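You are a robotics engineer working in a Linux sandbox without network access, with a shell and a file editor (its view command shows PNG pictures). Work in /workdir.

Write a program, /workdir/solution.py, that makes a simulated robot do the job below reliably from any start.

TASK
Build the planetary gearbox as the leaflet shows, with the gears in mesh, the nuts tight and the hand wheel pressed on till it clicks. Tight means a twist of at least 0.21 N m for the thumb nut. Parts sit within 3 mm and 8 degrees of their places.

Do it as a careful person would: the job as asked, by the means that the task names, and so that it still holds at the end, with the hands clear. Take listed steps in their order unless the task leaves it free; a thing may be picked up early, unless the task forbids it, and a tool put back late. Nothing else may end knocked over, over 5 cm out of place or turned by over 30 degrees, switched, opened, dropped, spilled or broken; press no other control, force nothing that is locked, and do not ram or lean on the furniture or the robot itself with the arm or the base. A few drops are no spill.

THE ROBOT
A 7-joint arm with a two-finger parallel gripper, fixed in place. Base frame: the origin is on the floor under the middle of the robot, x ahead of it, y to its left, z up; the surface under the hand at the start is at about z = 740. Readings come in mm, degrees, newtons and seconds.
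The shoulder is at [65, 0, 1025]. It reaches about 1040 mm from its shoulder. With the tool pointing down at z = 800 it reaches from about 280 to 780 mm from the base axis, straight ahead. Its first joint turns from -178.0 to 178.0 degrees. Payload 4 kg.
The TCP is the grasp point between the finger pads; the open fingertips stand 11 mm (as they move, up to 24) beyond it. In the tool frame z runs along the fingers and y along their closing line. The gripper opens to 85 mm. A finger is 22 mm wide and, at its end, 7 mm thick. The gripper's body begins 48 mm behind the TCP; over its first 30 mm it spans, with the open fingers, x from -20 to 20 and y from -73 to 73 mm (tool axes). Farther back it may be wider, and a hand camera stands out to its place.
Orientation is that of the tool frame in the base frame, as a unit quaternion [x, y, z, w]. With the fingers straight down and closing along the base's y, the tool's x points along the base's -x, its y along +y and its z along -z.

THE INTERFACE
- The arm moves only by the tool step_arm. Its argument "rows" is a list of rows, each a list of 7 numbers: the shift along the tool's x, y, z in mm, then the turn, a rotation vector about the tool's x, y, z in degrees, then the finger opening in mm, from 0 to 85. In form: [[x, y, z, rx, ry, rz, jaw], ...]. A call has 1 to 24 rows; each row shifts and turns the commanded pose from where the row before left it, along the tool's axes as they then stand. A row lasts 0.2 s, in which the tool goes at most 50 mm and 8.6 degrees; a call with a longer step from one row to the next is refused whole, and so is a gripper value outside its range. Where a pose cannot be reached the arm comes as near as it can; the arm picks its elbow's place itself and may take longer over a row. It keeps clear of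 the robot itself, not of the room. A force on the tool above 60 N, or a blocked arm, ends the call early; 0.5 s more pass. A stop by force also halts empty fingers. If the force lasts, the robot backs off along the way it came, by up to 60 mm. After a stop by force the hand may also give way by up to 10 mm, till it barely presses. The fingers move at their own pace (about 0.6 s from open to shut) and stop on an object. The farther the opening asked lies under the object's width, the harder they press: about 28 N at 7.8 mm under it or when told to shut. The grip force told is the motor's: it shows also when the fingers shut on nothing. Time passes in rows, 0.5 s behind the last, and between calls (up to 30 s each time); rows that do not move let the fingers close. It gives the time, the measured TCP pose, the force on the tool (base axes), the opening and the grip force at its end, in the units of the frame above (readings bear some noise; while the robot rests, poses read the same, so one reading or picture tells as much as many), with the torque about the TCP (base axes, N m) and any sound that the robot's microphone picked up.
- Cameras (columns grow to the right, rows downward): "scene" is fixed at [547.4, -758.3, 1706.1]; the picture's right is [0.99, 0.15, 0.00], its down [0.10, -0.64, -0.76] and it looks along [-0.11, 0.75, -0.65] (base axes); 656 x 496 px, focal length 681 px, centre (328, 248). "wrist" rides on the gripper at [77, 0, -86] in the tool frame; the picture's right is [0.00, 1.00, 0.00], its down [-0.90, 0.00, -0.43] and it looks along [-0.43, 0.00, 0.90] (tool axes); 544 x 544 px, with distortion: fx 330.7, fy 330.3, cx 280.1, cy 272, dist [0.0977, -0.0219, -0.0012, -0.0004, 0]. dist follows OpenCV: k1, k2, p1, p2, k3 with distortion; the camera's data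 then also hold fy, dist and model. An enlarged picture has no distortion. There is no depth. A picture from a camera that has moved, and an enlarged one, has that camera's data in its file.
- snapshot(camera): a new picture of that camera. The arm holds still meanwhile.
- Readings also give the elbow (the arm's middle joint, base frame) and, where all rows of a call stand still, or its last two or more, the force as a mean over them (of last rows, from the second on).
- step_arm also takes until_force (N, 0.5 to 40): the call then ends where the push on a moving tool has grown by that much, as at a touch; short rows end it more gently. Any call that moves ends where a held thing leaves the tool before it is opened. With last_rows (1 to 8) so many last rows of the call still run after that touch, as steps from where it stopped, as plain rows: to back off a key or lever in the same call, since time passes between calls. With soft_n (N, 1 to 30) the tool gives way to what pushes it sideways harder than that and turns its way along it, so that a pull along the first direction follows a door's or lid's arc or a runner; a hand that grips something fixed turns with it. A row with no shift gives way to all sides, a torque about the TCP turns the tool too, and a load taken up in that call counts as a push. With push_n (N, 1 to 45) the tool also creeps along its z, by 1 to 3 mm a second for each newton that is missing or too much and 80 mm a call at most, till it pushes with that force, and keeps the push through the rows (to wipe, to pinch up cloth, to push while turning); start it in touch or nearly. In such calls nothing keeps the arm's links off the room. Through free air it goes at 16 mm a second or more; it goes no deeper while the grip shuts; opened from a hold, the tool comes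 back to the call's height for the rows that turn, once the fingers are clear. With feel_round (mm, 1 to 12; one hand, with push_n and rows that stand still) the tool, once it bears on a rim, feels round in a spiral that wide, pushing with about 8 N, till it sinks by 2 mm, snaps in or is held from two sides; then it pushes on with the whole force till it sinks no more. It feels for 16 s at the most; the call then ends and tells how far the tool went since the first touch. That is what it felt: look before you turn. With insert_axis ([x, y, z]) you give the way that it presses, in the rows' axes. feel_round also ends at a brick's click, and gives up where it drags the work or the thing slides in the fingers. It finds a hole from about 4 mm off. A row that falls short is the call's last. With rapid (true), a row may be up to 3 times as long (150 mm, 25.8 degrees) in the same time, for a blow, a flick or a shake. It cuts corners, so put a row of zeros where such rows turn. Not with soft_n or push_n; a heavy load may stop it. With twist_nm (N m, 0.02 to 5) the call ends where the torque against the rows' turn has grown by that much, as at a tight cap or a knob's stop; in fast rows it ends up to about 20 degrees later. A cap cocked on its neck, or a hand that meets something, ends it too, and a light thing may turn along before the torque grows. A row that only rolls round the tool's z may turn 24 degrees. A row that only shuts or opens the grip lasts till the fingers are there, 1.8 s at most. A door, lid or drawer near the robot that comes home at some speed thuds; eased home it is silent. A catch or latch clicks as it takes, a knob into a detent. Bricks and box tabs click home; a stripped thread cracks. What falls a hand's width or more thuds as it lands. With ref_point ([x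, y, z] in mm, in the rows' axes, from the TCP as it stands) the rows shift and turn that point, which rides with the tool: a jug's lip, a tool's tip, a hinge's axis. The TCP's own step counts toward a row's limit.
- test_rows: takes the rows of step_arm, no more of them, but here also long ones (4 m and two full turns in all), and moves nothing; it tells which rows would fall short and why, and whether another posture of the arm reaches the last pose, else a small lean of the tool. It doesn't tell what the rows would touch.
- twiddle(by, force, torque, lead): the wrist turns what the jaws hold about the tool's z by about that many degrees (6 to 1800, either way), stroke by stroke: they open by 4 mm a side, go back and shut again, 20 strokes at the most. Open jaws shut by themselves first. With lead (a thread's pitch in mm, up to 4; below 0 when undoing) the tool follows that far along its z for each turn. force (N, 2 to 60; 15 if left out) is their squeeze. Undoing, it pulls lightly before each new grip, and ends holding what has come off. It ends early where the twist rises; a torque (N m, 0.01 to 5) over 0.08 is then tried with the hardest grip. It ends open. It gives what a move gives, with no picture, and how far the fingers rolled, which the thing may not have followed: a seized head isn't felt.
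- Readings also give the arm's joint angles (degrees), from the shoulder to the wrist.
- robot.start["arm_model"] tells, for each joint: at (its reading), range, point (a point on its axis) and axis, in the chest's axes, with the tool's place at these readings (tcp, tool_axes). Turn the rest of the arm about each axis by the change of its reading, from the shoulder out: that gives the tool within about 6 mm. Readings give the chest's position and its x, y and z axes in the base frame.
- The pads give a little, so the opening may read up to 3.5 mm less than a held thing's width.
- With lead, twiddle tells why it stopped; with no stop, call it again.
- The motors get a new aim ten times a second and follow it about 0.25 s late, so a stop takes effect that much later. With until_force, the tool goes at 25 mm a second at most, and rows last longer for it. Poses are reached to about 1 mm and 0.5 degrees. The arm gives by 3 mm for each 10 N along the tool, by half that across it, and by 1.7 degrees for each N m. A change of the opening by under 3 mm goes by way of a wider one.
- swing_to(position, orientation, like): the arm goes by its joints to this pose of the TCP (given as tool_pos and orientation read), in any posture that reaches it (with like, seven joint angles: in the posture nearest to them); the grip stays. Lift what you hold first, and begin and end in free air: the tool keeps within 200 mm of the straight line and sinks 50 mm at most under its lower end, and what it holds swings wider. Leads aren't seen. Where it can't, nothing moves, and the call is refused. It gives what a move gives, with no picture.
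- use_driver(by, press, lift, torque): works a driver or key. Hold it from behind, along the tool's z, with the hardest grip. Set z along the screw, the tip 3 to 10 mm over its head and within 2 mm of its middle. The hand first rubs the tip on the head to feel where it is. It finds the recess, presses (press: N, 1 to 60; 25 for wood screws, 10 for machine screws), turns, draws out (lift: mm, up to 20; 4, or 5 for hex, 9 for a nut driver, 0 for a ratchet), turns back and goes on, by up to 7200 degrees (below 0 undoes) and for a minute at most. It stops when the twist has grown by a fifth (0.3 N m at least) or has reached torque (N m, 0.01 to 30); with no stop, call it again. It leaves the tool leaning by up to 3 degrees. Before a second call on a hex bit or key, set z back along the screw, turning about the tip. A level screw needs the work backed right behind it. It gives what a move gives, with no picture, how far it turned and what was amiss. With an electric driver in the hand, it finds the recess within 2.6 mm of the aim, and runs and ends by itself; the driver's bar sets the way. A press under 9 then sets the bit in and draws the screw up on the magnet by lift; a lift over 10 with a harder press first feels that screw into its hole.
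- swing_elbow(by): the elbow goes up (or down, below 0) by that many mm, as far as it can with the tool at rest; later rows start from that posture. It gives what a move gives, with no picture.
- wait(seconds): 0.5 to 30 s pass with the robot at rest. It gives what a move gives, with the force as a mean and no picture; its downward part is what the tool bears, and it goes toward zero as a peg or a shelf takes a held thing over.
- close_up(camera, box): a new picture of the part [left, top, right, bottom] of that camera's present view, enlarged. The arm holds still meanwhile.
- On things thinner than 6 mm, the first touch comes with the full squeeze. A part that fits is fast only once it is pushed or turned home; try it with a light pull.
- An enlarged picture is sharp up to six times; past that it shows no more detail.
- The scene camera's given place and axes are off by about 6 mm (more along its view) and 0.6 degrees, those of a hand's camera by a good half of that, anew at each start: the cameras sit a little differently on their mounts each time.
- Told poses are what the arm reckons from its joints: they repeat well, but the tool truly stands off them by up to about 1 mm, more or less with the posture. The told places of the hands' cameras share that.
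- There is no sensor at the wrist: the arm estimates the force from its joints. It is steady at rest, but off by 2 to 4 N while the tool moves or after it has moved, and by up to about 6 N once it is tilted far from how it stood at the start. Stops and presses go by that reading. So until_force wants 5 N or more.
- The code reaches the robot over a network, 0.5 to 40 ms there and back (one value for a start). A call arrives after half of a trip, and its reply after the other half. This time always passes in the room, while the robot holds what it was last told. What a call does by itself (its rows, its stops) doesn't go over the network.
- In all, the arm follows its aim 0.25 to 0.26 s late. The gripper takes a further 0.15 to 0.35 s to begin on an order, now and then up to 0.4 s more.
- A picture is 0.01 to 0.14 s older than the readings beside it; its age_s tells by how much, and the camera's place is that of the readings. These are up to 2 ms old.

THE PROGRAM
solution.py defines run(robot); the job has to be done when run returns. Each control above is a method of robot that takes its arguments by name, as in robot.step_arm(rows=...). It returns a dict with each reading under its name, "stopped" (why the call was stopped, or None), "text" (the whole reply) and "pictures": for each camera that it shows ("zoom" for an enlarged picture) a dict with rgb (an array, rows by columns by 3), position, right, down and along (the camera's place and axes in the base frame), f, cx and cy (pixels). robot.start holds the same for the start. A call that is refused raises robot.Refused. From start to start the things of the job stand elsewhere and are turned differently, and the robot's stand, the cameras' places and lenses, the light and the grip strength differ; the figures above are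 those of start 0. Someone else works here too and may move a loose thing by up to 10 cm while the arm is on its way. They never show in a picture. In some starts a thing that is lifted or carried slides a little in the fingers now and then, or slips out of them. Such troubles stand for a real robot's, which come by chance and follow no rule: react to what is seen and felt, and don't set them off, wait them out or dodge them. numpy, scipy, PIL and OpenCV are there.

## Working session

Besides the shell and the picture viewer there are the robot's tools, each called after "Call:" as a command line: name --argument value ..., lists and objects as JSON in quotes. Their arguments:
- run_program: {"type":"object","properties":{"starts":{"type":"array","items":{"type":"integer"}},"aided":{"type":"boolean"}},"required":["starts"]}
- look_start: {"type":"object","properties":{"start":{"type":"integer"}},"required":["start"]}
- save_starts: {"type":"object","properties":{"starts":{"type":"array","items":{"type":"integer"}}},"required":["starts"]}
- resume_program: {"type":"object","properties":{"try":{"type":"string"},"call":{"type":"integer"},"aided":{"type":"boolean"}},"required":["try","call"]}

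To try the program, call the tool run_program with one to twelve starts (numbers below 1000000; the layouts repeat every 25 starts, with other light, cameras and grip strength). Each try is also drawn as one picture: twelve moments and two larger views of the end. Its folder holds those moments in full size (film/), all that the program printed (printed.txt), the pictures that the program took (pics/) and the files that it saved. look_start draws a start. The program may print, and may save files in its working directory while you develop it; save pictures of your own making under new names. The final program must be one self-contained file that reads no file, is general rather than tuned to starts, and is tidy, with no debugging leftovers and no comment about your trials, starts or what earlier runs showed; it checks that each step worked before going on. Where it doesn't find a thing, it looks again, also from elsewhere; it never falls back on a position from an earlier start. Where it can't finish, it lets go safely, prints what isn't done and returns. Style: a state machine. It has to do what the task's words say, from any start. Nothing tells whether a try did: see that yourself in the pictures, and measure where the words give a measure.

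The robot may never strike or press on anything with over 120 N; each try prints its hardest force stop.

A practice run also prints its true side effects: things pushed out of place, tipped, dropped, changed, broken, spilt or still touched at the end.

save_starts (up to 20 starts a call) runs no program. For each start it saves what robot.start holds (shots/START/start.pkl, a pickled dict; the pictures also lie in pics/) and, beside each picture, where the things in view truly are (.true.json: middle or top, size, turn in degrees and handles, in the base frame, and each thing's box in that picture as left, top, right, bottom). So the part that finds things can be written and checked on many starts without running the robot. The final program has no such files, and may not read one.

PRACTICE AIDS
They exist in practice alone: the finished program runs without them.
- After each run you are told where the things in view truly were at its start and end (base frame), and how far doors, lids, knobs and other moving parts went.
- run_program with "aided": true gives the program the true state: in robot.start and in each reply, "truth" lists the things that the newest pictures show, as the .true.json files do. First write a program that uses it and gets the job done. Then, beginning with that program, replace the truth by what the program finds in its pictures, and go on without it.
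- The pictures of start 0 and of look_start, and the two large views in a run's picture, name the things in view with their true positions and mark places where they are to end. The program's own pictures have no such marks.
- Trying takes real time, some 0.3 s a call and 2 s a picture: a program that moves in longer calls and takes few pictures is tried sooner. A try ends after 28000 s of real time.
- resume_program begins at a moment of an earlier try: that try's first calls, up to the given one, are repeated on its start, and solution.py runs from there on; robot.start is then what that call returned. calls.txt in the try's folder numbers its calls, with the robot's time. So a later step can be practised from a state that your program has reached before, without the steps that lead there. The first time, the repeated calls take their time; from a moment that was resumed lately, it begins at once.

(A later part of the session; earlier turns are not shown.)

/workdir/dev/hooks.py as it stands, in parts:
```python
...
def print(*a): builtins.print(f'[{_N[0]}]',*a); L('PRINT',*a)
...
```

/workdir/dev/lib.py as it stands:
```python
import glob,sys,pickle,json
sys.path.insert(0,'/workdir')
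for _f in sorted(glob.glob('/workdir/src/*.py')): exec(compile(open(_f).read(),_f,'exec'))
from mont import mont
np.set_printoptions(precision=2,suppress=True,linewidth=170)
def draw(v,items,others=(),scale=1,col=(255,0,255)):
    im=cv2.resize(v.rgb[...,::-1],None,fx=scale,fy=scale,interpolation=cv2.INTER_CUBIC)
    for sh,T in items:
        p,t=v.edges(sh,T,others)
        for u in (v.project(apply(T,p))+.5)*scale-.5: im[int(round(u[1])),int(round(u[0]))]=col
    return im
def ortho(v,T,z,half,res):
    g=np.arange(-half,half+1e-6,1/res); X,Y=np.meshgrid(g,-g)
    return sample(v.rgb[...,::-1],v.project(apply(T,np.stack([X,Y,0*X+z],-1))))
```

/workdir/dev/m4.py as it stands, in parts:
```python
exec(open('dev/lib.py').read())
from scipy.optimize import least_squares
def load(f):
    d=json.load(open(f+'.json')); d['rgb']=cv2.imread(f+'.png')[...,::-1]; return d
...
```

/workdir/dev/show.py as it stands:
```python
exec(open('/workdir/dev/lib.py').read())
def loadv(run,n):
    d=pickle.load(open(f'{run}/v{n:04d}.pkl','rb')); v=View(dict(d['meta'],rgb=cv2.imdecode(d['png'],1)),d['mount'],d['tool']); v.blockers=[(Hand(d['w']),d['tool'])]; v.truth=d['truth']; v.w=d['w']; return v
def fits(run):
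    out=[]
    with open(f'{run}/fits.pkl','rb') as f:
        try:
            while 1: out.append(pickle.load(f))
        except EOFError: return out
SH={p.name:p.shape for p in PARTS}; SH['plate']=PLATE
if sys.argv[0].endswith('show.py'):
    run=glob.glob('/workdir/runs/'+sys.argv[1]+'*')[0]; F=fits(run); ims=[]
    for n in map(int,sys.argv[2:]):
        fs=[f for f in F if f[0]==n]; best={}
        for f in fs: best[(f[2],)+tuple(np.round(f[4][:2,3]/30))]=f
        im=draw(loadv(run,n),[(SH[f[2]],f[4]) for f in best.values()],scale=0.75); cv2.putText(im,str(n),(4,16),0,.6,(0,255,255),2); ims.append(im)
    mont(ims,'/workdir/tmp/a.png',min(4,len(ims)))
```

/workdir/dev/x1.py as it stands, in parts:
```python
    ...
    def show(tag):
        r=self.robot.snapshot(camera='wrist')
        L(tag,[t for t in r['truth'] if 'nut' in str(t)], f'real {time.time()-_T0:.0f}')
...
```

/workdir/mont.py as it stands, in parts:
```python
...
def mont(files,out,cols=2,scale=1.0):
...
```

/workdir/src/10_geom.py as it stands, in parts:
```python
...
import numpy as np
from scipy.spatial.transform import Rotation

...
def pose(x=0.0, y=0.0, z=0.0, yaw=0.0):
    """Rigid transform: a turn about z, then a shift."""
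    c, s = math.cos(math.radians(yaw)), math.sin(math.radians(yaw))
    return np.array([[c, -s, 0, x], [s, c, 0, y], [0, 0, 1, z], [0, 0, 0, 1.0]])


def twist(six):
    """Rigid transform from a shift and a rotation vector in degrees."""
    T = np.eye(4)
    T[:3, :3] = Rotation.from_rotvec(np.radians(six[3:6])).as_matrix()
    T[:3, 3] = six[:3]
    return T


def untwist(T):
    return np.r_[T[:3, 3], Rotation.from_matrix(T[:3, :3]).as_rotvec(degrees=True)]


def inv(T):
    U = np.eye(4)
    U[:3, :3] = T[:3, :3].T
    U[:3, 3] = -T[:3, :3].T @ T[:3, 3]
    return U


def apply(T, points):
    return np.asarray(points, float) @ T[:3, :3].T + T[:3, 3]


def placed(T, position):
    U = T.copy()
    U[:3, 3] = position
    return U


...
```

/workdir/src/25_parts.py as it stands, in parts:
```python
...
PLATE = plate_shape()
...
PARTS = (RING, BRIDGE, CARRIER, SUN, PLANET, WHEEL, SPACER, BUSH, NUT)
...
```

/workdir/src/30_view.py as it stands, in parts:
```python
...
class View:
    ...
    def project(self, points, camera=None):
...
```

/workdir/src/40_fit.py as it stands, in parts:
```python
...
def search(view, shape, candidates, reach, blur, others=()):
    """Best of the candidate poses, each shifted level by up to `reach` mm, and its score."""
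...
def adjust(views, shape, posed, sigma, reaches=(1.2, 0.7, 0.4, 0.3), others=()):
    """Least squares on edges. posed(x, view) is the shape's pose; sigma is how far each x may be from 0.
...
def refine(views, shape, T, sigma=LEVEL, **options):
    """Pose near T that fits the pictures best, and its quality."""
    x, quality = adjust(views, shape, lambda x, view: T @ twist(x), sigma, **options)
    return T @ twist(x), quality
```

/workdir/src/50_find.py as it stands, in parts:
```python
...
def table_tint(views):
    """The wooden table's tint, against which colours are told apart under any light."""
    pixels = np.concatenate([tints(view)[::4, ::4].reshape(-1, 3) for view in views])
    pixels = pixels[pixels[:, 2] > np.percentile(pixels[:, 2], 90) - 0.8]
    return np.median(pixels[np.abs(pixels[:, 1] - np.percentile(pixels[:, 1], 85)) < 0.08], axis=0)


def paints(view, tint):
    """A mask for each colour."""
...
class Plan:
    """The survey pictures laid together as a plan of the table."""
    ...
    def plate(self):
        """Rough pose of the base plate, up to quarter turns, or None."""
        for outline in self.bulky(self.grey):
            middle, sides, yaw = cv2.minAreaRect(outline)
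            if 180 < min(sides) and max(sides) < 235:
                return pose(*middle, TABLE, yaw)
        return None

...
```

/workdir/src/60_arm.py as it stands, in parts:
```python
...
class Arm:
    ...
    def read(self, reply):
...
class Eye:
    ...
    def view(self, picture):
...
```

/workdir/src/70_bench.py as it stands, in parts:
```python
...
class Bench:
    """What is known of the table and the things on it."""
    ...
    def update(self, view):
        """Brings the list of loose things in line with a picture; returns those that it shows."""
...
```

```bash
cd /workdir && cat > dev/c1.py <<'E'
exec(open('/workdir/dev/show.py').read())
ims=[]
for s in (25,29,30,31,32,26):
    run=f'/workdir/runs/012_start{s}'
    ns=sorted(int(f[-8:-4]) for f in glob.glob(run+'/v*.pkl'))
    sv=[loadv(run,n) for n in ns[:9]]; views=[loadv(run,n) for n in ns[9:14]]
    tint=table_tint(sv); plan=Plan(sv,tint,np.array([400,350,740.])); P=plan.plate()
    res=[]
    for quarter in range(0,360,90):
        turns=[P@pose(yaw=quarter+y) for y in np.arange(-4,4.1,1)]
        rough,sc=search(views[2],PLATE,turns,15,1.0)
        x,q=adjust(views,PLATE,lambda x,view:view.T@inv(view.told@twist(x))@rough@pose(*x[6:]),(4,4,4,.5,.5,.5,5,5,0,2),reaches=(4,3,2,1.2,.7,.4,.4))
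        res.append((q,sc,x,rough))
    q,sc,x,rough=max(res,key=lambda r:r[0]); print(s,untwist(P)[[0,1,5]],[(round(r[0],2),round(r[1],2)) for r in res],x)
    for v in (views[0],views[2]):
        v.T=v.told@twist(x); ims.append(draw(v,[(PLATE,rough@pose(*x[6:]))],scale=.75))
mont(ims,'/workdir/tmp/a.png',4)
E
python3 dev/c1.py
```

```text
25 [349. 413.  45.] [(0.4, 0.67), (0.29, 0.41), (0.29, 0.43), (0.3, 0.4)] [-0.17  0.16  1.28  0.26 -0.79  1.07  0.29  2.43  0.   -1.61]
29 [412. 346.  45.] [(0.52, 0.69), (0.3, 0.42), (0.29, 0.46), (0.3, 0.43)] [ 3.13 -1.43  0.78  0.12 -0.49  1.38  1.16 -2.08  0.   -1.44]
30 [386. 456.  45.] [(0.34, 0.58), (0.23, 0.34), (0.22, 0.35), (0.23, 0.33)] [ 1.92 -0.97  2.5  -0.39 -0.82  1.62 -1.02 -0.66  0.   -1.91]
31 [381. 451.  45.] [(0.54, 0.49), (0.33, 0.28), (0.32, 0.3), (0.33, 0.28)] [ 3.32 -1.45 -7.06 -0.61 -0.78  0.33  2.09 -0.12  0.   -0.37]
32 [418. 348.  45.] [(0.86, 0.73), (0.58, 0.43), (0.56, 0.48), (0.58, 0.45)] [ 1.68  0.46  1.7  -0.13  0.01  0.06 -1.62 -1.15  0.    0.16]
26 [452. 306.  45.] [(0.84, 0.74), (0.57, 0.43), (0.56, 0.47), (0.57, 0.47)] [-0.15 -3.64 -0.25  0.02 -0.19  0.14  3.75  0.08  0.    0.12]
```

View /workdir/tmp/a.png

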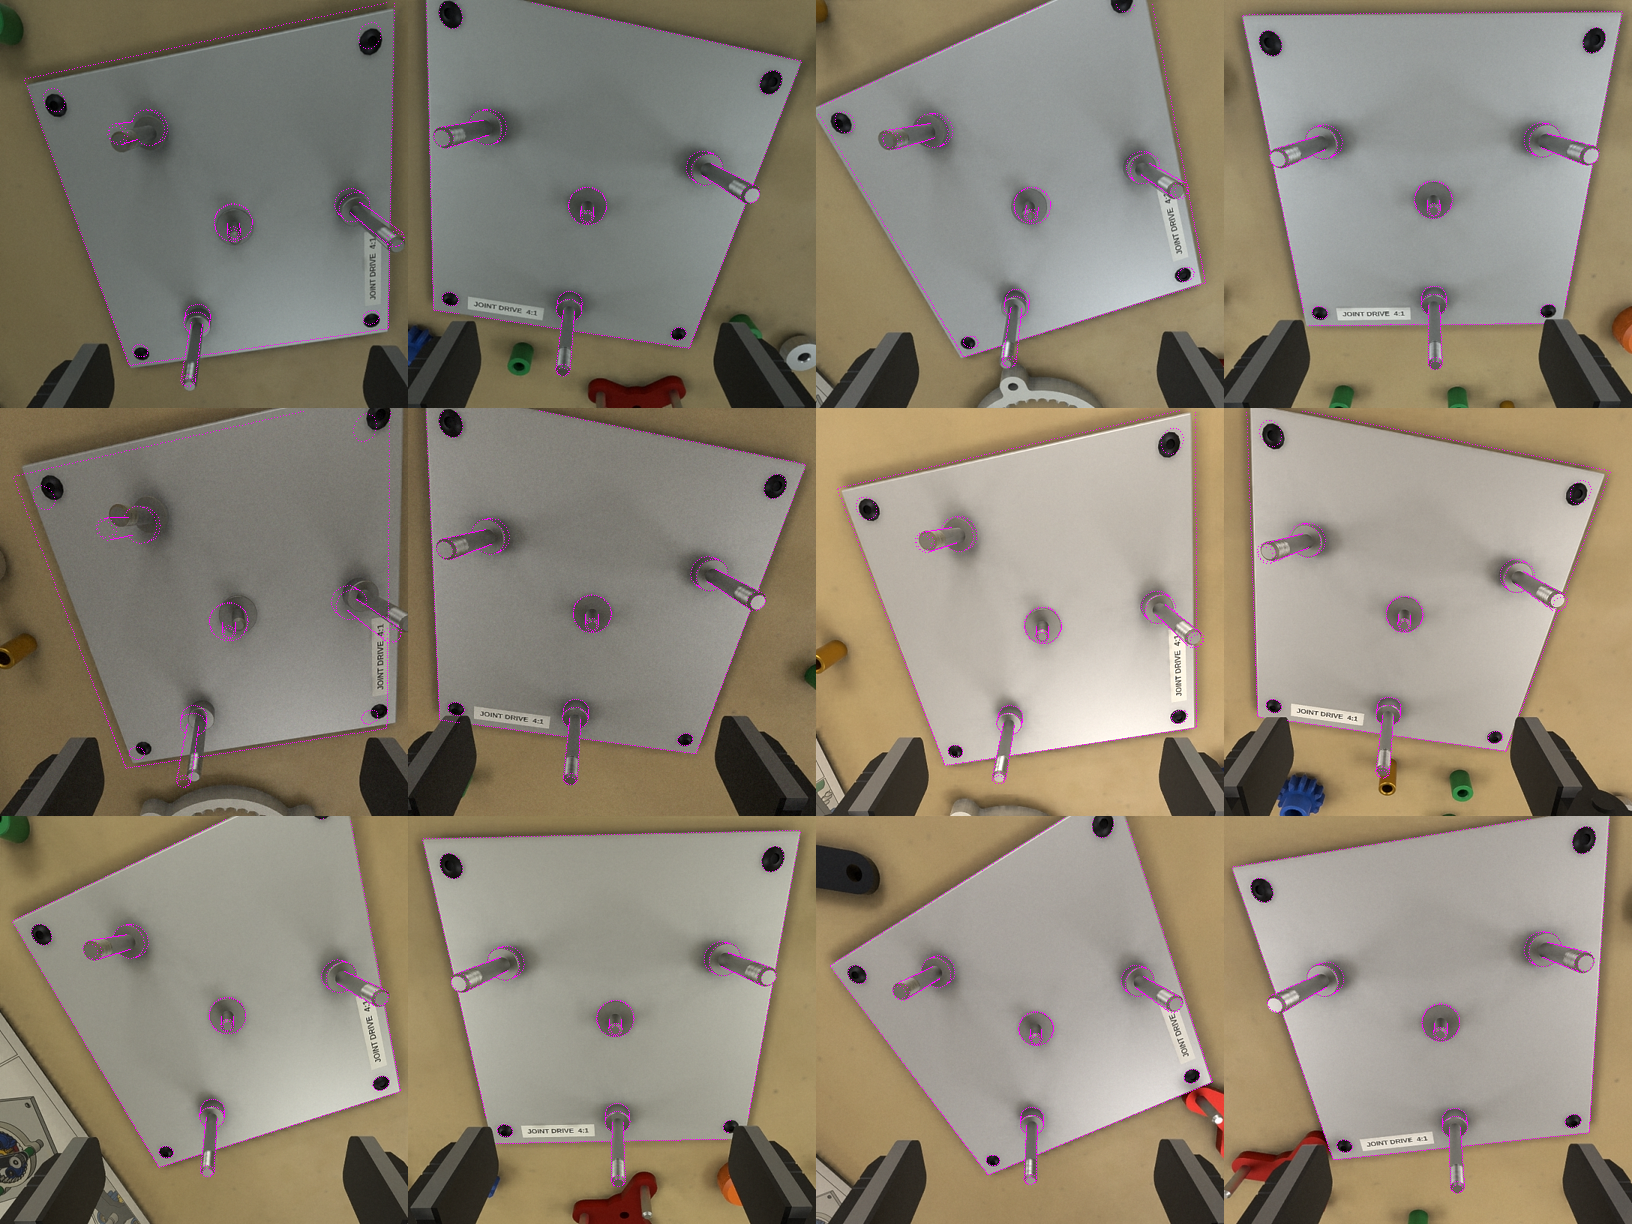

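```bash
cd /workdir
python3 - <<'E'
p='/workdir/src/40_fit.py'; s=open(p).read()
s+='''
def hand_eye(views, shape, T):
    """How the camera sits on its mount, the pose of a shape on the table near T, and the fit's quality."""
    sigma = np.array([4, 4, 4, 0.5, 0.5, 0.5, 8, 8, 1e-6, 3])
    points, sights = shape.skin[::20], []
    for view in views:
        rough, _ = search(view, shape, [T @ pose(z=z, yaw=yaw) for z in (-6, 0, 6) for yaw in range(-3, 4)], 18, 1.2)
        alone, _ = refine([view], shape, rough, (4, 4, 4, 0.5, 0.5, 1), reaches=(3, 2, 1.2, 0.7))
        sights.append((view, view.project(apply(alone, points))))

    def posed(x, view):
        return view.T @ inv(view.told @ twist(x)) @ T @ pose(*x[6:])

    def misses(share):
        gaps = [view.project(apply(posed(share * sigma, view), points)) - pixels for view, pixels in sights]
        return np.r_[np.ravel(gaps), share]

    first = least_squares(misses, np.zeros(len(sigma)), loss="soft_l1").x * sigma
    x, quality = adjust(views, shape, lambda x, view: posed(first + x, view), sigma, reaches=(1.2, 0.7, 0.4, 0.4))
    return twist(first + x), T @ pose(*(first + x)[6:]), quality

'''
s=s.replace("quality\n\n\ndef hand_eye","quality\n\n\ndef hand_eye")
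open(p,'w').write(s)
p='/workdir/src/10_geom.py'; s=open(p).read()
s=s.replace("from scipy.spatial","from scipy.optimize import least_squares\nfrom scipy.spatial")
open(p,'w').write(s)
E
cat > dev/c1.py <<'E'
exec(open('/workdir/dev/show.py').read())
import time
ims=[]
for s in (25,29,30,31,32,26,27,28):
    run=f'/workdir/runs/012_start{s}'
    ns=sorted(int(f[-8:-4]) for f in glob.glob(run+'/v*.pkl'))
    sv=[loadv(run,n) for n in ns[:9]]; views=[loadv(run,n) for n in ns[9:14]]
    tint=table_tint(sv); plan=Plan(sv,tint,np.array([400,350,740.])); P=plan.plate()
    t=time.time()
    rough,sc=search(views[2],PLATE,[P@pose(z=z,yaw=q+y) for z in (-6,0,6) for q in range(0,360,90) for y in range(-3,4)],15,1.2)
    m,T,q=hand_eye(views,PLATE,placed(rough,P[:3,3]))
    print(s,round(q,2),untwist(m),untwist(T)[[0,1,5]],round(time.time()-t,1))
    b=Bench(plan,tint,T)
    for v in sv:
        v.T=v.told@m; b.update(v)
    print('   ',len(b.loose),{p.name.split()[-1] if p.name.split()[-1]!='gear' else p.name.split()[0]:[round(t.quality,2) for t in b.loose if t.part is p] for p in PARTS})
    if s==32:
        for v in sv[1:5]:
            ms=paints(v,tint); im=v.rgb[...,::-1].copy(); ims.append(im.copy()); im[ms['grey']]=(255,0,255); ims.append(im)
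mont(ims,'/workdir/tmp/a.png',4)
E
python3 dev/c1.py
```

```text
25 0.86 [-3.61 -1.11  0.8   0.17  0.   -0.54] [346.97 417.68  45.19] 6.1
    17 {'ring': [0.91, 0.12], 'bridge': [], 'carrier': [0.68], 'sun': [0.42], 'planet': [0.35, 0.36, 0.34], 'wheel': [0.74], 'spacer': [0.57, 0.74, 0.58], 'bush': [0.6, 0.58, 0.6], 'nut': [0.69, 0.69, 0.73]}
29 0.86 [ 2.18 -1.55  0.48  0.37  0.23  0.14] [417.64 346.42  44.99] 5.8
    17 {'ring': [0.85], 'bridge': [0.77], 'carrier': [0.73], 'sun': [0.49], 'planet': [0.37, 0.33, 0.44], 'wheel': [0.81], 'spacer': [0.57, 0.64, 0.65], 'bush': [0.56, 0.55, 0.55], 'nut': [0.74, 0.7, 0.71]}
30 0.86 [-1.06  3.04  4.44 -0.37 -0.01 -0.07] [382.37 452.77  44.97] 6.2
    19 {'ring': [0.94, 0.13], 'bridge': [0.97], 'carrier': [0.68], 'sun': [0.41], 'planet': [0.38, 0.36, 0.41], 'wheel': [0.66], 'spacer': [0.65, 0.66, 0.75], 'bush': [0.62, 0.77, 0.6], 'nut': [0.73, 0.13, 0.86, 0.68]}
31 0.88 [ 1.74  3.14 -9.4   0.41 -0.32  0.12] [381.53 452.42  44.96] 7.0
    19 {'ring': [0.13], 'bridge': [0.85], 'carrier': [0.71], 'sun': [0.51], 'planet': [0.37, 0.45, 0.37], 'wheel': [0.4, 0.16], 'spacer': [0.56, 0.64, 0.6], 'bush': [0.58, 0.74, 0.63], 'nut': [0.7, 0.71, 0.21, 0.8]}
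32 0.86 [ 1.69  0.46  1.7  -0.13  0.01  0.06] [417.66 346.04  45.16] 5.7
    15 {'ring': [], 'bridge': [], 'carrier': [0.68], 'sun': [0.37], 'planet': [0.31, 0.4, 0.47], 'wheel': [0.74], 'spacer': [0.64, 0.67, 0.74], 'bush': [0.57, 0.56, 0.53], 'nut': [0.75, 0.76, 0.71]}
26 0.84 [-0.15 -3.66 -0.26  0.01 -0.19  0.14] [453.6  311.71  45.12] 6.4
    17 {'ring': [0.94], 'bridge': [0.9], 'carrier': [0.73], 'sun': [0.55], 'planet': [0.41, 0.34, 0.46], 'wheel': [0.65], 'spacer': [0.6, 0.66, 0.73], 'bush': [0.6, 0.57, 0.58], 'nut': [0.73, 0.72, 0.73]}
27 0.85 [ 1.53  0.04 -3.36  0.33 -0.43 -0.27] [310.19 452.66  45.07] 5.8
    19 {'ring': [0.82], 'bridge': [0.97], 'carrier': [0.77], 'sun': [0.48], 'planet': [0.3, 0.33, 0.34], 'wheel': [0.72], 'spacer': [0.6, 0.63, 0.4], 'bush': [0.53, 0.65, 0.56], 'nut': [0.68, 0.69, 0.29, 0.67, 0.14]}
28 0.86 [ 2.31 -0.34 -4.83  0.08 -0.57  0.3 ] [417.75 416.78  44.91] 5.5
    20 {'ring': [0.08, 0.94], 'bridge': [0.96], 'carrier': [0.91], 'sun': [0.49], 'planet': [0.55, 0.37, 0.38], 'wheel': [0.16, 0.67], 'spacer': [0.65, 0.64, 0.62], 'bush': [0.54, 0.67, 0.51], 'nut': [0.4, 0.71, 0.71, 0.69]}
```

View /workdir/tmp/a.png

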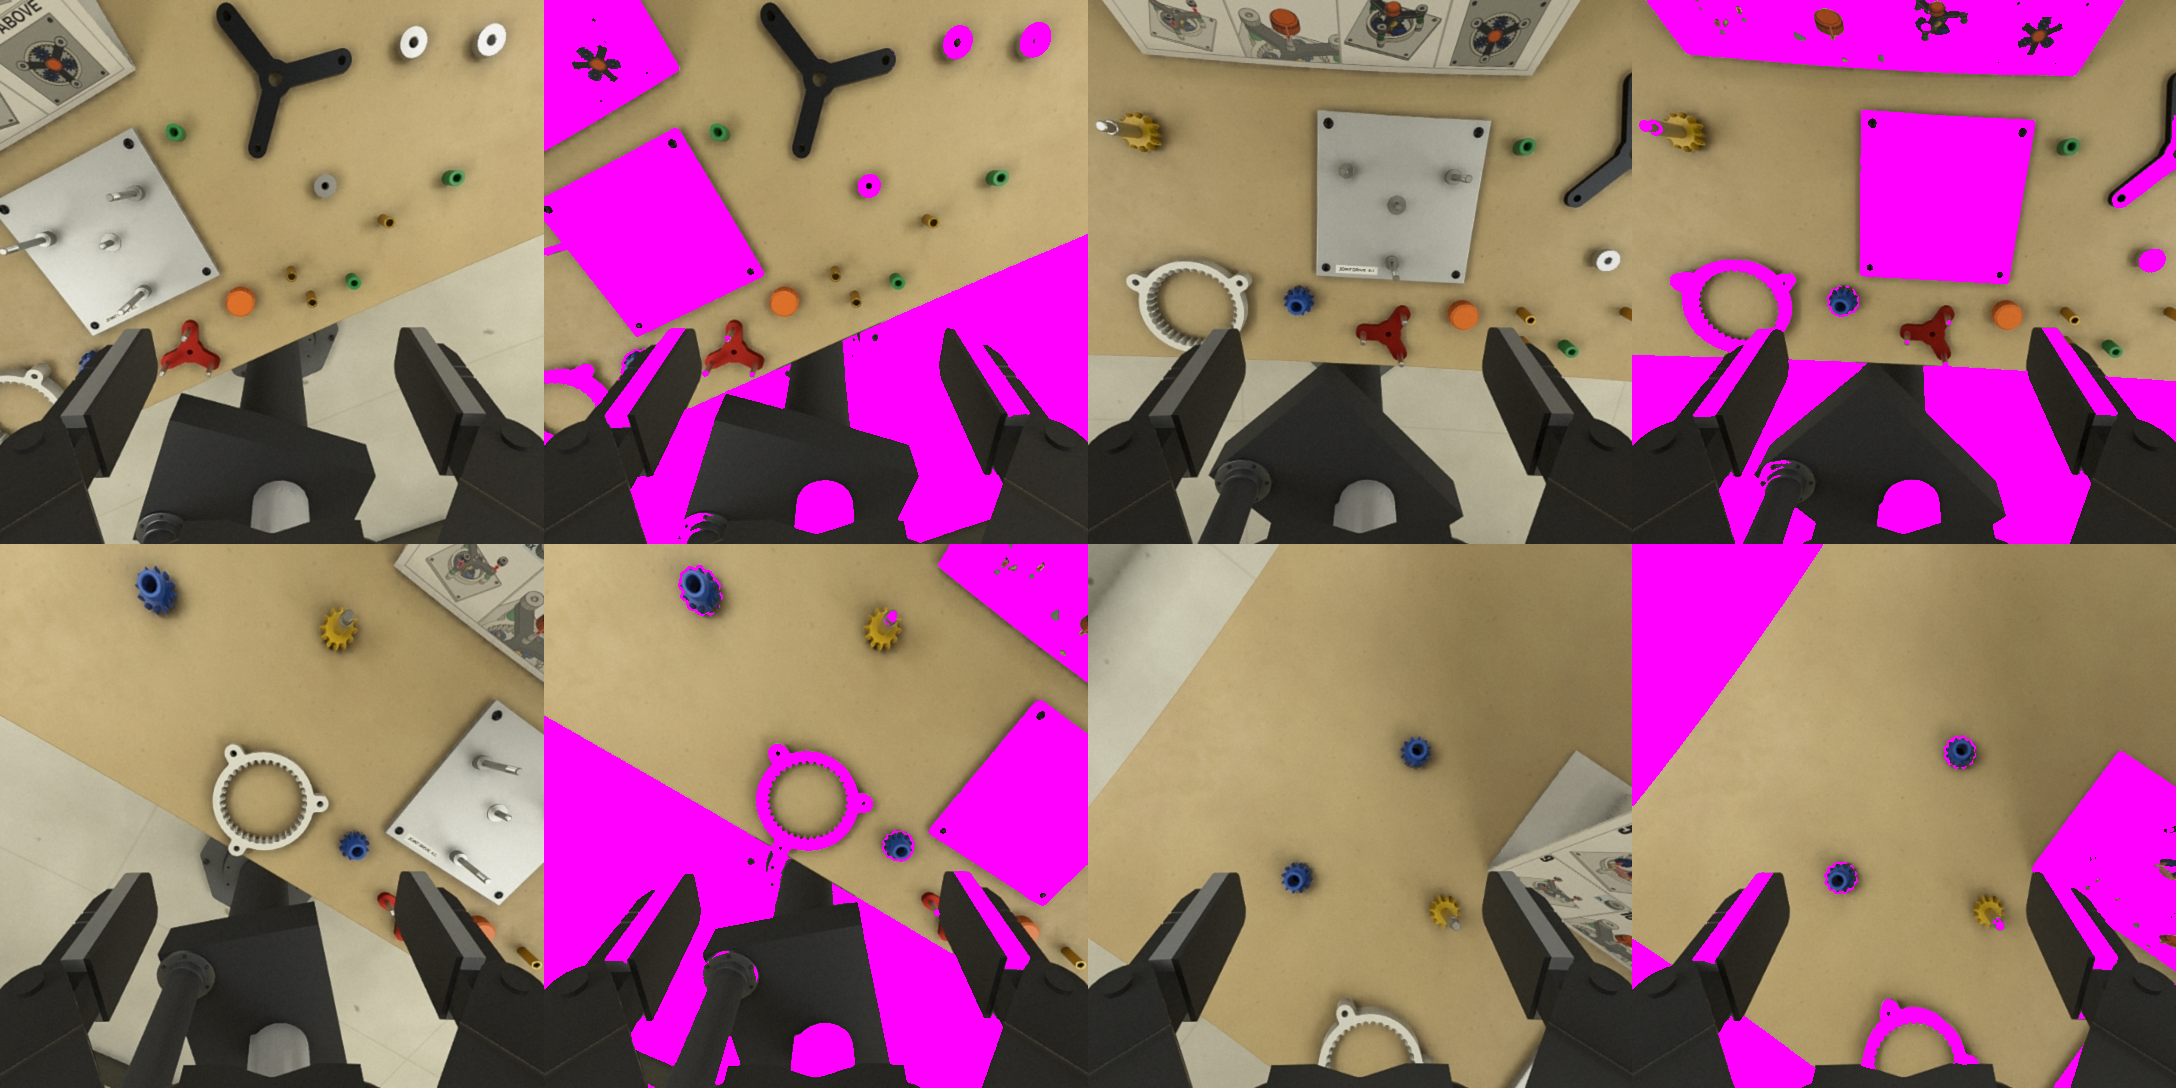

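```bash
cd /workdir && cat > lg.sh <<'E'
#!/bin/bash
# lg.sh RUNPREFIX from to
awk -F'[][]' -v a=$2 -v b=$3 '$2>=a && $2<=b' /workdir/runs/$1*/dev.log | grep -v "wait \['mean force[^']*'\]$" | sed -E "s/ M \[[^]]*\]//; s/ t=[0-9.]*//; s/mean force: \[[^]]*\]//; s/'until_force'/uf/; s/ +/ /g" | if [ -z "$4" ]; then sed -E 's/ q \[[^]]*\]//'; else cat; fi | cut -c1-260
E
chmod +x lg.sh; ./lg.sh 012_start28 101 120; echo; ./lg.sh 012_start28 160 182; for s in 26 27 28; do echo == $s; grep -E "STATE insert|load \[|seated" runs/012_start$s/dev.log | sed -E 's/ +/ /g; s/real.*//; s/target.*//; s/^\[[0-9]+\] (load|seated)/\1/; s/STATE insert//' | tr '\n' ' ' | sed -E 's/ (\[[0-9]+\])/\n\1/g'; echo; done
```

```text
[101] mv6 {uf: 8} [560.8, 27.5, 772.8] F [1.5, -0.8, 0.1] w 29.9 0.1 
[102] mv2 [560.7, 27.5, 772.6] F [1.9, -0.6, 0.7] w 13.9 37.7 
[103] mv2 [561.6, 27.2, 785.7] F [0.9, -1.4, -1.3] w 13.9 38.0 
[103] STATE carry (2, 'planet bush') real 103
[104] mv24 [455.6, 348.4, 876.6] F [0.0, -0.1, 0.4] w 13.9 38.3 
[105] mv7 [383.3, 426.7, 876.3] F [-0.6, 0.1, -0.7] w 13.9 37.7 
[105] STATE aim (2, 'planet bush') real 107
[107] fit look_at_load planet bush q=0.94 [383.87 426. 843.64] yaw 14.75 tilt 0.10 d [ 0.61 -0.08 0.61 0.03 -0.21 0. ]
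[108] fit find_seat plate q=0.86 [417.67 416.66 740.16] yaw 44.92 tilt 0.00 d [-0.19 -0.01 -0.05 0. 0. 0.03]
[109] fit refit planet carrier q=0.88 [417.73 416.66 752.47] yaw 44.55 tilt 0.00 d [0.03 0.13 0. 0. 0. 0.44]
[109] STATE insert (2, 'planet bush') real 111
[109] load [ 0.24 0.3 32.87 0.03 0.21 -0. ] target [ -0.06 -0.25 0. -0. -0. -150.03]
[110] mv4 [383.1, 426.0, 833.1] F [0.0, -0.5, -0.3] w 13.9 37.7 
[111] mv17 {uf: 9} [382.0, 426.7, 818.6] F [-0.5, -0.4, 0.2] w 13.9 37.5 stopped in row 10: TOUCH
[112] mv3 [383.2, 425.9, 832.9] F [0.3, -0.2, -0.2] w 13.9 37.4 
[112] PRINT planet bush: stuck 24.6 mm above its seat
[112] STATE carry (2, 'planet bush') real 114
[113] mv4 [383.1, 426.2, 875.9] F [-0.1, 0.6, -0.5] w 13.9 37.4 
[113] STATE aim (2, 'planet bush') real 115
[115] fit look_at_load planet bush q=0.94 [383.69 425.78 843.28] yaw 14.75 tilt 0.25 d [ 0.02 -0.02 0.14 -0.04 0.28 0. ]
[116] fit find_seat plate q=0.86 [417.65 416.6 740.16] yaw 44.92 tilt 0.00 d [-0.06 -0.02 -0.01 0. 0. 0. ]
[117] fit refit planet carrier q=0.89 [417.75 416.67 752.46] yaw 44.45 tilt 0.00 d [ 0.07 0.02 0. 0. 0. -0.1 ]
[117] STATE insert (2, 'planet bush') real 119
[117] load [ 0.26 0.31 32.73 -0.01 -0.07 -0. ] target [ -0.08 -0.38 0. -0. -0. -150. ]
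[118] mv4 [382.9, 426.4, 833.9] F [0.5, -0.5, -0.1] w 13.9 38.0 
[119] mv17 {uf: 9} [382.1, 427.1, 793.7] F [-1.3, -0.9, 4.9] w 13.9 37.5 
[120] mv2 [382.0, 426.9, 793.9] F [-0.3, -0.4, 0.7] w 22.8 0.1 

[160] mv2 [269.9, 622.0, 778.3] F [0.5, 1.0, -1.7] w 14.8 35.3 
[160] STATE carry (4, 'ring gear') real 153
[161] mv23 [429.1, 474.6, 869.5] F [0.0, -0.3, -0.9] w 14.8 35.1 
[161] STATE aim (4, 'ring gear') real 155
[163] fit look_at_load ring gear q=0.79 [418.03 417.1 844.39] yaw -15.24 tilt 0.05 d [ 0.1 0.2 0.76 -0.05 -0.13 -0.41]
[164] fit find_seat plate q=0.83 [417.53 416.84 739.89] yaw 44.91 tilt 0.00 d [-0.23 0.16 0.07 0. 0. 0.02]
[164] STATE insert (4, 'ring gear') real 157
[164] load [-1.02 58.51 25.2 -0.06 0.13 0. ] target [ 0. 0. 0. -0. -0. -120.]
[165] mv2 [428.6, 475.0, 855.9] F [0.4, 0.6, -1.5] w 14.8 35.6 
[166] mv24 {uf: 9} [428.5, 474.8, 796.3] F [0.0, -0.6, -1.0] w 14.8 35.8 
[167] mv5 {uf: 9} [428.4, 474.6, 787.6] F [-1.3, -2.7, 5.5] w 15.1 34.5 
[168] mv14 [427.9, 474.0, 851.8] F [0.5, 0.5, -1.1] w 15.1 35.3 
[168] PRINT ring gear: stuck 1.5 mm above its seat
[168] STATE carry (4, 'ring gear') real 161
[169] mv3 [428.2, 474.2, 867.6] F [0.5, 0.9, -0.9] w 15.1 35.2 
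[169] STATE aim (4, 'ring gear') real 162
[171] fit look_at_load ring gear q=0.81 [417.34 416.85 842.39] yaw -15.34 tilt 0.09 d [-0.09 0. -0.03 -0. -0.02 -0.11]
[172] fit find_seat plate q=0.83 [417.63 416.92 739.99] yaw 44.91 tilt 0.00 d [ 0.13 -0.02 0.1 0. 0. 0. ]
[172] STATE insert (4, 'ring gear') real 164
[172] load [-1.11 58.5 25.23 -0.06 0.15 0. ] target [ 0. 0. 0. -0. -0. -120.]
[173] mv2 [428.3, 474.3, 856.7] F [-0.2, -0.2, -0.2] w 15.1 35.3 
[174] mv24 {uf: 9} [428.3, 474.5, 798.2] F [0.3, 0.6, -1.1] w 15.1 35.1 
[175] mv6 {uf: 9} [428.5, 474.7, 787.4] F [-1.9, -1.5, 4.6] w 15.1 35.4 
[176] mv2 [428.5, 474.6, 787.4] F [-0.4, -0.1, -0.3] w 24.5 0.1 
[177] mv4 [428.3, 474.5, 814.3] F [-0.6, -0.4, -0.2] w 24.5 0.2 
[177] STATE check (4, 'ring gear') real 168
[178] mv2 [427.4, 473.8, 867.0] F [0.3, 0.4, 0.1] w 24.0 0.1 
[179] mv1 [407.8, 477.5, 867.2] F [0.1, -0.8, 0.1] w 85.2 0.1 
[181] fit refit ring gear q=0.87 [417.68 417. 762.25] yaw -15.35 tilt 0.00 d [-0.09 0.47 1.26 0. 0. -0.26]
[181] seated [ 0.06 -0.06 1.26 -0. -0. -120.26]
[181] STATE choose (4, 'ring gear') real 170
[181] STATE locate (5, 'planet gear') real 170
[182] mv24 [20.0, 581.5, 880.9] F [-0.9, 0.0, -0.1] w 85.2 0.1 
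== 26
[60]  (0, 'planet carrier')  load [28.37 0.2 24.9 -0.02 -0.14 0. ]  seated [ 0.19 -0.2 0.64 0. 0. -0.1 ]
[85]  (1, 'planet bush')  load [-0.94 0.45 32.98 -0.2 0.25 0. ]  seated [ 0.35 -0.48 1.71 0. 0. -10.01]
[110]  (2, 'planet bush')  load [-0.19 0.51 33.2 -0.21 0.21 0. ]  seated [ -0.99 -1.76 1.27 -0. -0. -139.98]
[152]  (3, 'planet bush')  load [-0.46 0.38 33.08 0.01 0.15 -0. ]  seated [ 0.1 -1.27 1.02 0. 0. 150.01]
[175]  (4, 'ring gear')  load [ 0.04 -57.83 24.34 0.14 0.2 -0. ]  seated [ 0.01 -0.02 1.2 -0. -0. -119.68]
[200]  (5, 'planet gear')  load [ 0.76 0.66 41.44 -0.7 0.25 -0. ]  seated [ -0.58 -1.51 0.89 0. 0. -85.93]
[225]  (6, 'planet gear')  load [ 1.36 0.38 45.19 -0.08 -0.27 0. ]  seated [ -0.62 -0.95 0.98 0. 0. 124.22]
[268]  (7, 'planet gear')  load [ 0.33 0.59 40.93 -0.57 0.27 -0. ]  seated [ 0.41 -1.08 1.13 0. 0. 94.01]
[293]  (8, 'sun gear')  load [ 1.15 0.2 56.52 0.24 0.3 0. ]  seated [ 0.73 -0.25 1.2 -0. -0. -128.35]
[316]  (9, 'spacer')  load [-0.09 0.36 26.65 0.03 -0.06 -0. ]  seated [ -0.29 -0.03 0.95 -0. -0. -139.95]
[339]  (10, 'spacer')  load [ 0.21 0.45 26.46 -0.13 -0.05 0. ]  seated [-0.02 -0.13 0.88 0. 0. 20.04]
[363]  (11, 'spacer')  load [-1.39 0.37 26.84 -0.05 -0.29 0. ]  seated [ -0.16 0.03 0.6 -0. -0. -170.09]
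[386]  (12, 'bearing bridge')  load [29.16 0.46 24.95 0.24 0.06 -0. ]  seated [-0.02 -0.13 1.26 0. 0. -0. ]
[409]  (13, 'thumb nut')  load [-0.44 0.3 26.61 0.46 0.23 -0. ]  seated [ 0.25 0.6 0.68 0. 0. 170. ]
[436]  (14, 'thumb nut')  load [-0.4 0.35 26.72 0.12 -0.1 0. ]  seated [ -0.21 -0.45 0.48 0. 0. 179.97]
[480]  (15, 'thumb nut')  load [-0.44 0.42 26.59 -1.24 -0.23 0. ]  seated [ 0.51 -0.1 0.7 0. 0. 160.01]
[508]  (16, 'hand wheel')  load [ 0.15 0.39 25.08 0.03 0.47 -0. ]  seated [ 0.56 -0.21 1.11 0. 0. -10. ] 
== 27
[60]  (0, 'planet carrier')  load [28.44 -0.36 25.73 -0.05 0.1 0. ]  seated [ -0.2 0.23 0.38 0. 0. 120.03]
[84]  (1, 'planet bush')  load [ 0.41 -0.6 33.45 0.25 0.01 0. ]  seated [ 0.19 0.96 1.14 0. 0. -10. ]
[108]  (2, 'planet bush')  load [ 0.27 -0.57 33.51 0.14 -0.08 0. ]  seated [ -0.03 0.69 1.15 0. 0. 169.97]
[133]  (3, 'planet bush')  load [ 0.91 -0.52 33.47 0.17 0.04 -0. ]  seated [ -0.57 0.59 1.13 0. 0. 160.02]
[157]  (4, 'ring gear')  load [-0.42 57.75 25.06 0.06 -0.15 0. ]  seated [ 0.5 -0.21 1.34 -0. -0. -120.04]
[182]  (5, 'planet gear')  load [-0.19 -0.72 41.61 0.57 0.2 0. ]  seated [ -0.29 0.87 0.77 0. 0. -63.03]
[207]  (6, 'planet gear')  load [-0.08 -0.64 41.89 0.39 0.57 0. ]  seated [ 0.4 1.49 1.1 0. 0. 116.26]
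[250]  (7, 'planet gear')  load [ 0.14 -0.69 41.51 0.66 0.08 0. ]  seated [ 0.03 1.14 1.07 0. 0. 85.32]
[292]  (8, 'sun gear')  load [ 1.35 -0.4 57.83 -0.06 0.09 -0. ]  seated [ -0.38 0.13 1.09 0. 0. -51.28]
[316]  (9, 'spacer')  load [-0.1 -0.55 27.02 0.27 -0.16 0. ]  seated [ -0.43 0. 0.58 -0. -0. -130.03]
[339]  (10, 'spacer')  load [ 0.02 -0.44 26.61 -0.26 0.26 -0. ]  seated [ 0.13 0.4 0.64 0. 0. -40. ]
[362]  (11, 'spacer')  load [ 0.37 -0.45 27.01 0.06 -0.2 -0. ]  seated [ -0.1 -0.19 1.13 -0. -0. -170.01]
[385]  (12, 'bearing bridge')  load [29.84 -0.43 27.98 -0.02 -3.68 0.05]  seated [-0.12 0.67 0.67 0. 0. 0.02]
[409]  (13, 'thumb nut')  load [ 1.11 -0.51 26.33 1.03 -0.11 0. ]  seated [ 0.38 -0.18 0.41 0. 0. -39.91]
[436]  (14, 'thumb nut')  load [ 0.58 -0.45 26.85 -0.04 -0.02 -0. ]  seated [ -0.41 0.11 0.66 0. 0. 179.9 ]
[463]  (15, 'thumb nut')  load [ 0.34 -0.51 26.32 0.99 -0.24 0. ]  seated [ 0.52 -0.13 0.53 -0. -0. -179.94]
[491]  (16, 'hand wheel')  load [ 1.24 -0.57 24.73 0.34 0.53 -0. ]  seated [ 0.54 0.14 1.2 0. 0. -0.01] 
== 28
[60]  (0, 'planet carrier')  load [28.42 0.53 25.07 -0. -0. 0. ]  seated [0.07 0.02 0.31 0. 0. 0.16]
[84]  (1, 'planet bush')  load [ 0.21 0.34 33.09 -0.15 0.24 -0. ]  seated [ 0.24 0.03 1.44 0. 0. -49.99]
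[109]  (2, 'planet bush')  load [ 0.24 0.3 32.87 0.03 0.21 -0. ] 
[117]  (2, 'planet bush')  load [ 0.26 0.31 32.73 -0.01 -0.07 -0. ]  seated [ -0.2 -0.79 0.71 -0. -0. -150. ]
[141]  (3, 'planet bush')  load [-0.58 0.3 33.17 -0.02 0.03 0. ]  seated [ -0.4 0.85 0.96 0. 0. 140.03]
[164]  (4, 'ring gear')  load [-1.02 58.51 25.2 -0.06 0.13 0. ] 
[172]  (4, 'ring gear')  load [-1.11 58.5 25.23 -0.06 0.15 0. ]  seated [ 0.06 -0.06 1.26 -0. -0. -120.26]
[198]  (5, 'planet gear')  load [ 0.3 0.42 41.51 -0.15 0.1 -0. ]  seated [ 0.62 0.18 0.46 -0. -0. -91.89]
[223]  (6, 'planet gear')  load [ 0.67 0.31 41.87 0.01 0.01 -0. ]  seated [-0.05 0.2 1.05 0. 0. 58.56]
[265]  (7, 'planet gear')  load [ 0.35 0.29 40.99 0.05 0.08 -0. ]  seated [ 0.02 0.92 1.05 0. 0. 118.74]
[308]  (8, 'sun gear')  load [ 1.04 0.39 56.85 -0.1 0.18 -0. ]  seated [ 0.24 -0.04 1.03 0. 0. -27.22]
[331]  (9, 'spacer')  load [-0.27 0.4 27.3 -0.23 -0.07 0. ]  seated [ -0.04 -0.07 0.63 -0. -0. -150.03]
[355]  (10, 'spacer')  load [-0.14 0.32 27.55 -0.14 -0.3 -0. ]  seated [-0.07 -0.1 0.25 0. 0. 89.99]
[378]  (11, 'spacer')  load [-0.45 0.42 27.06 -0.36 -0.07 0. ]  seated [ -0.69 -0.27 0.4 0. 0. 170.03]
[402]  (12, 'bearing bridge')  load [28.89 0.44 25.08 -0.16 0.2 -0. ]  seated [ 0.24 -0.31 1.07 0. 0. 0.03]
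[425]  (13, 'thumb nut')  load [-0.58 0.27 26.73 0.01 -0.2 0. ]  seated [ 0.21 0.27 0.56 -0. -0. -139.97]
[452]  (14, 'thumb nut')  load [-0.65 0.23 26.08 0.59 -0.1 0. ]  seated [ -0.42 -0.24 0.28 0. 0. 159.96]
[496]  (15, 'thumb nut')  load [-0.03 0.26 26.52 0.12 0.02 0. ]  seated [ -0.41 -0.69 0.68 0. 0. 140.03]
[524]  (16, 'hand wheel')  load [-0.12 0.34 25.06 -0.04 0.51 0. ]  seated [ 0.24 0.09 0.65 0. 0. -0.01] 
```

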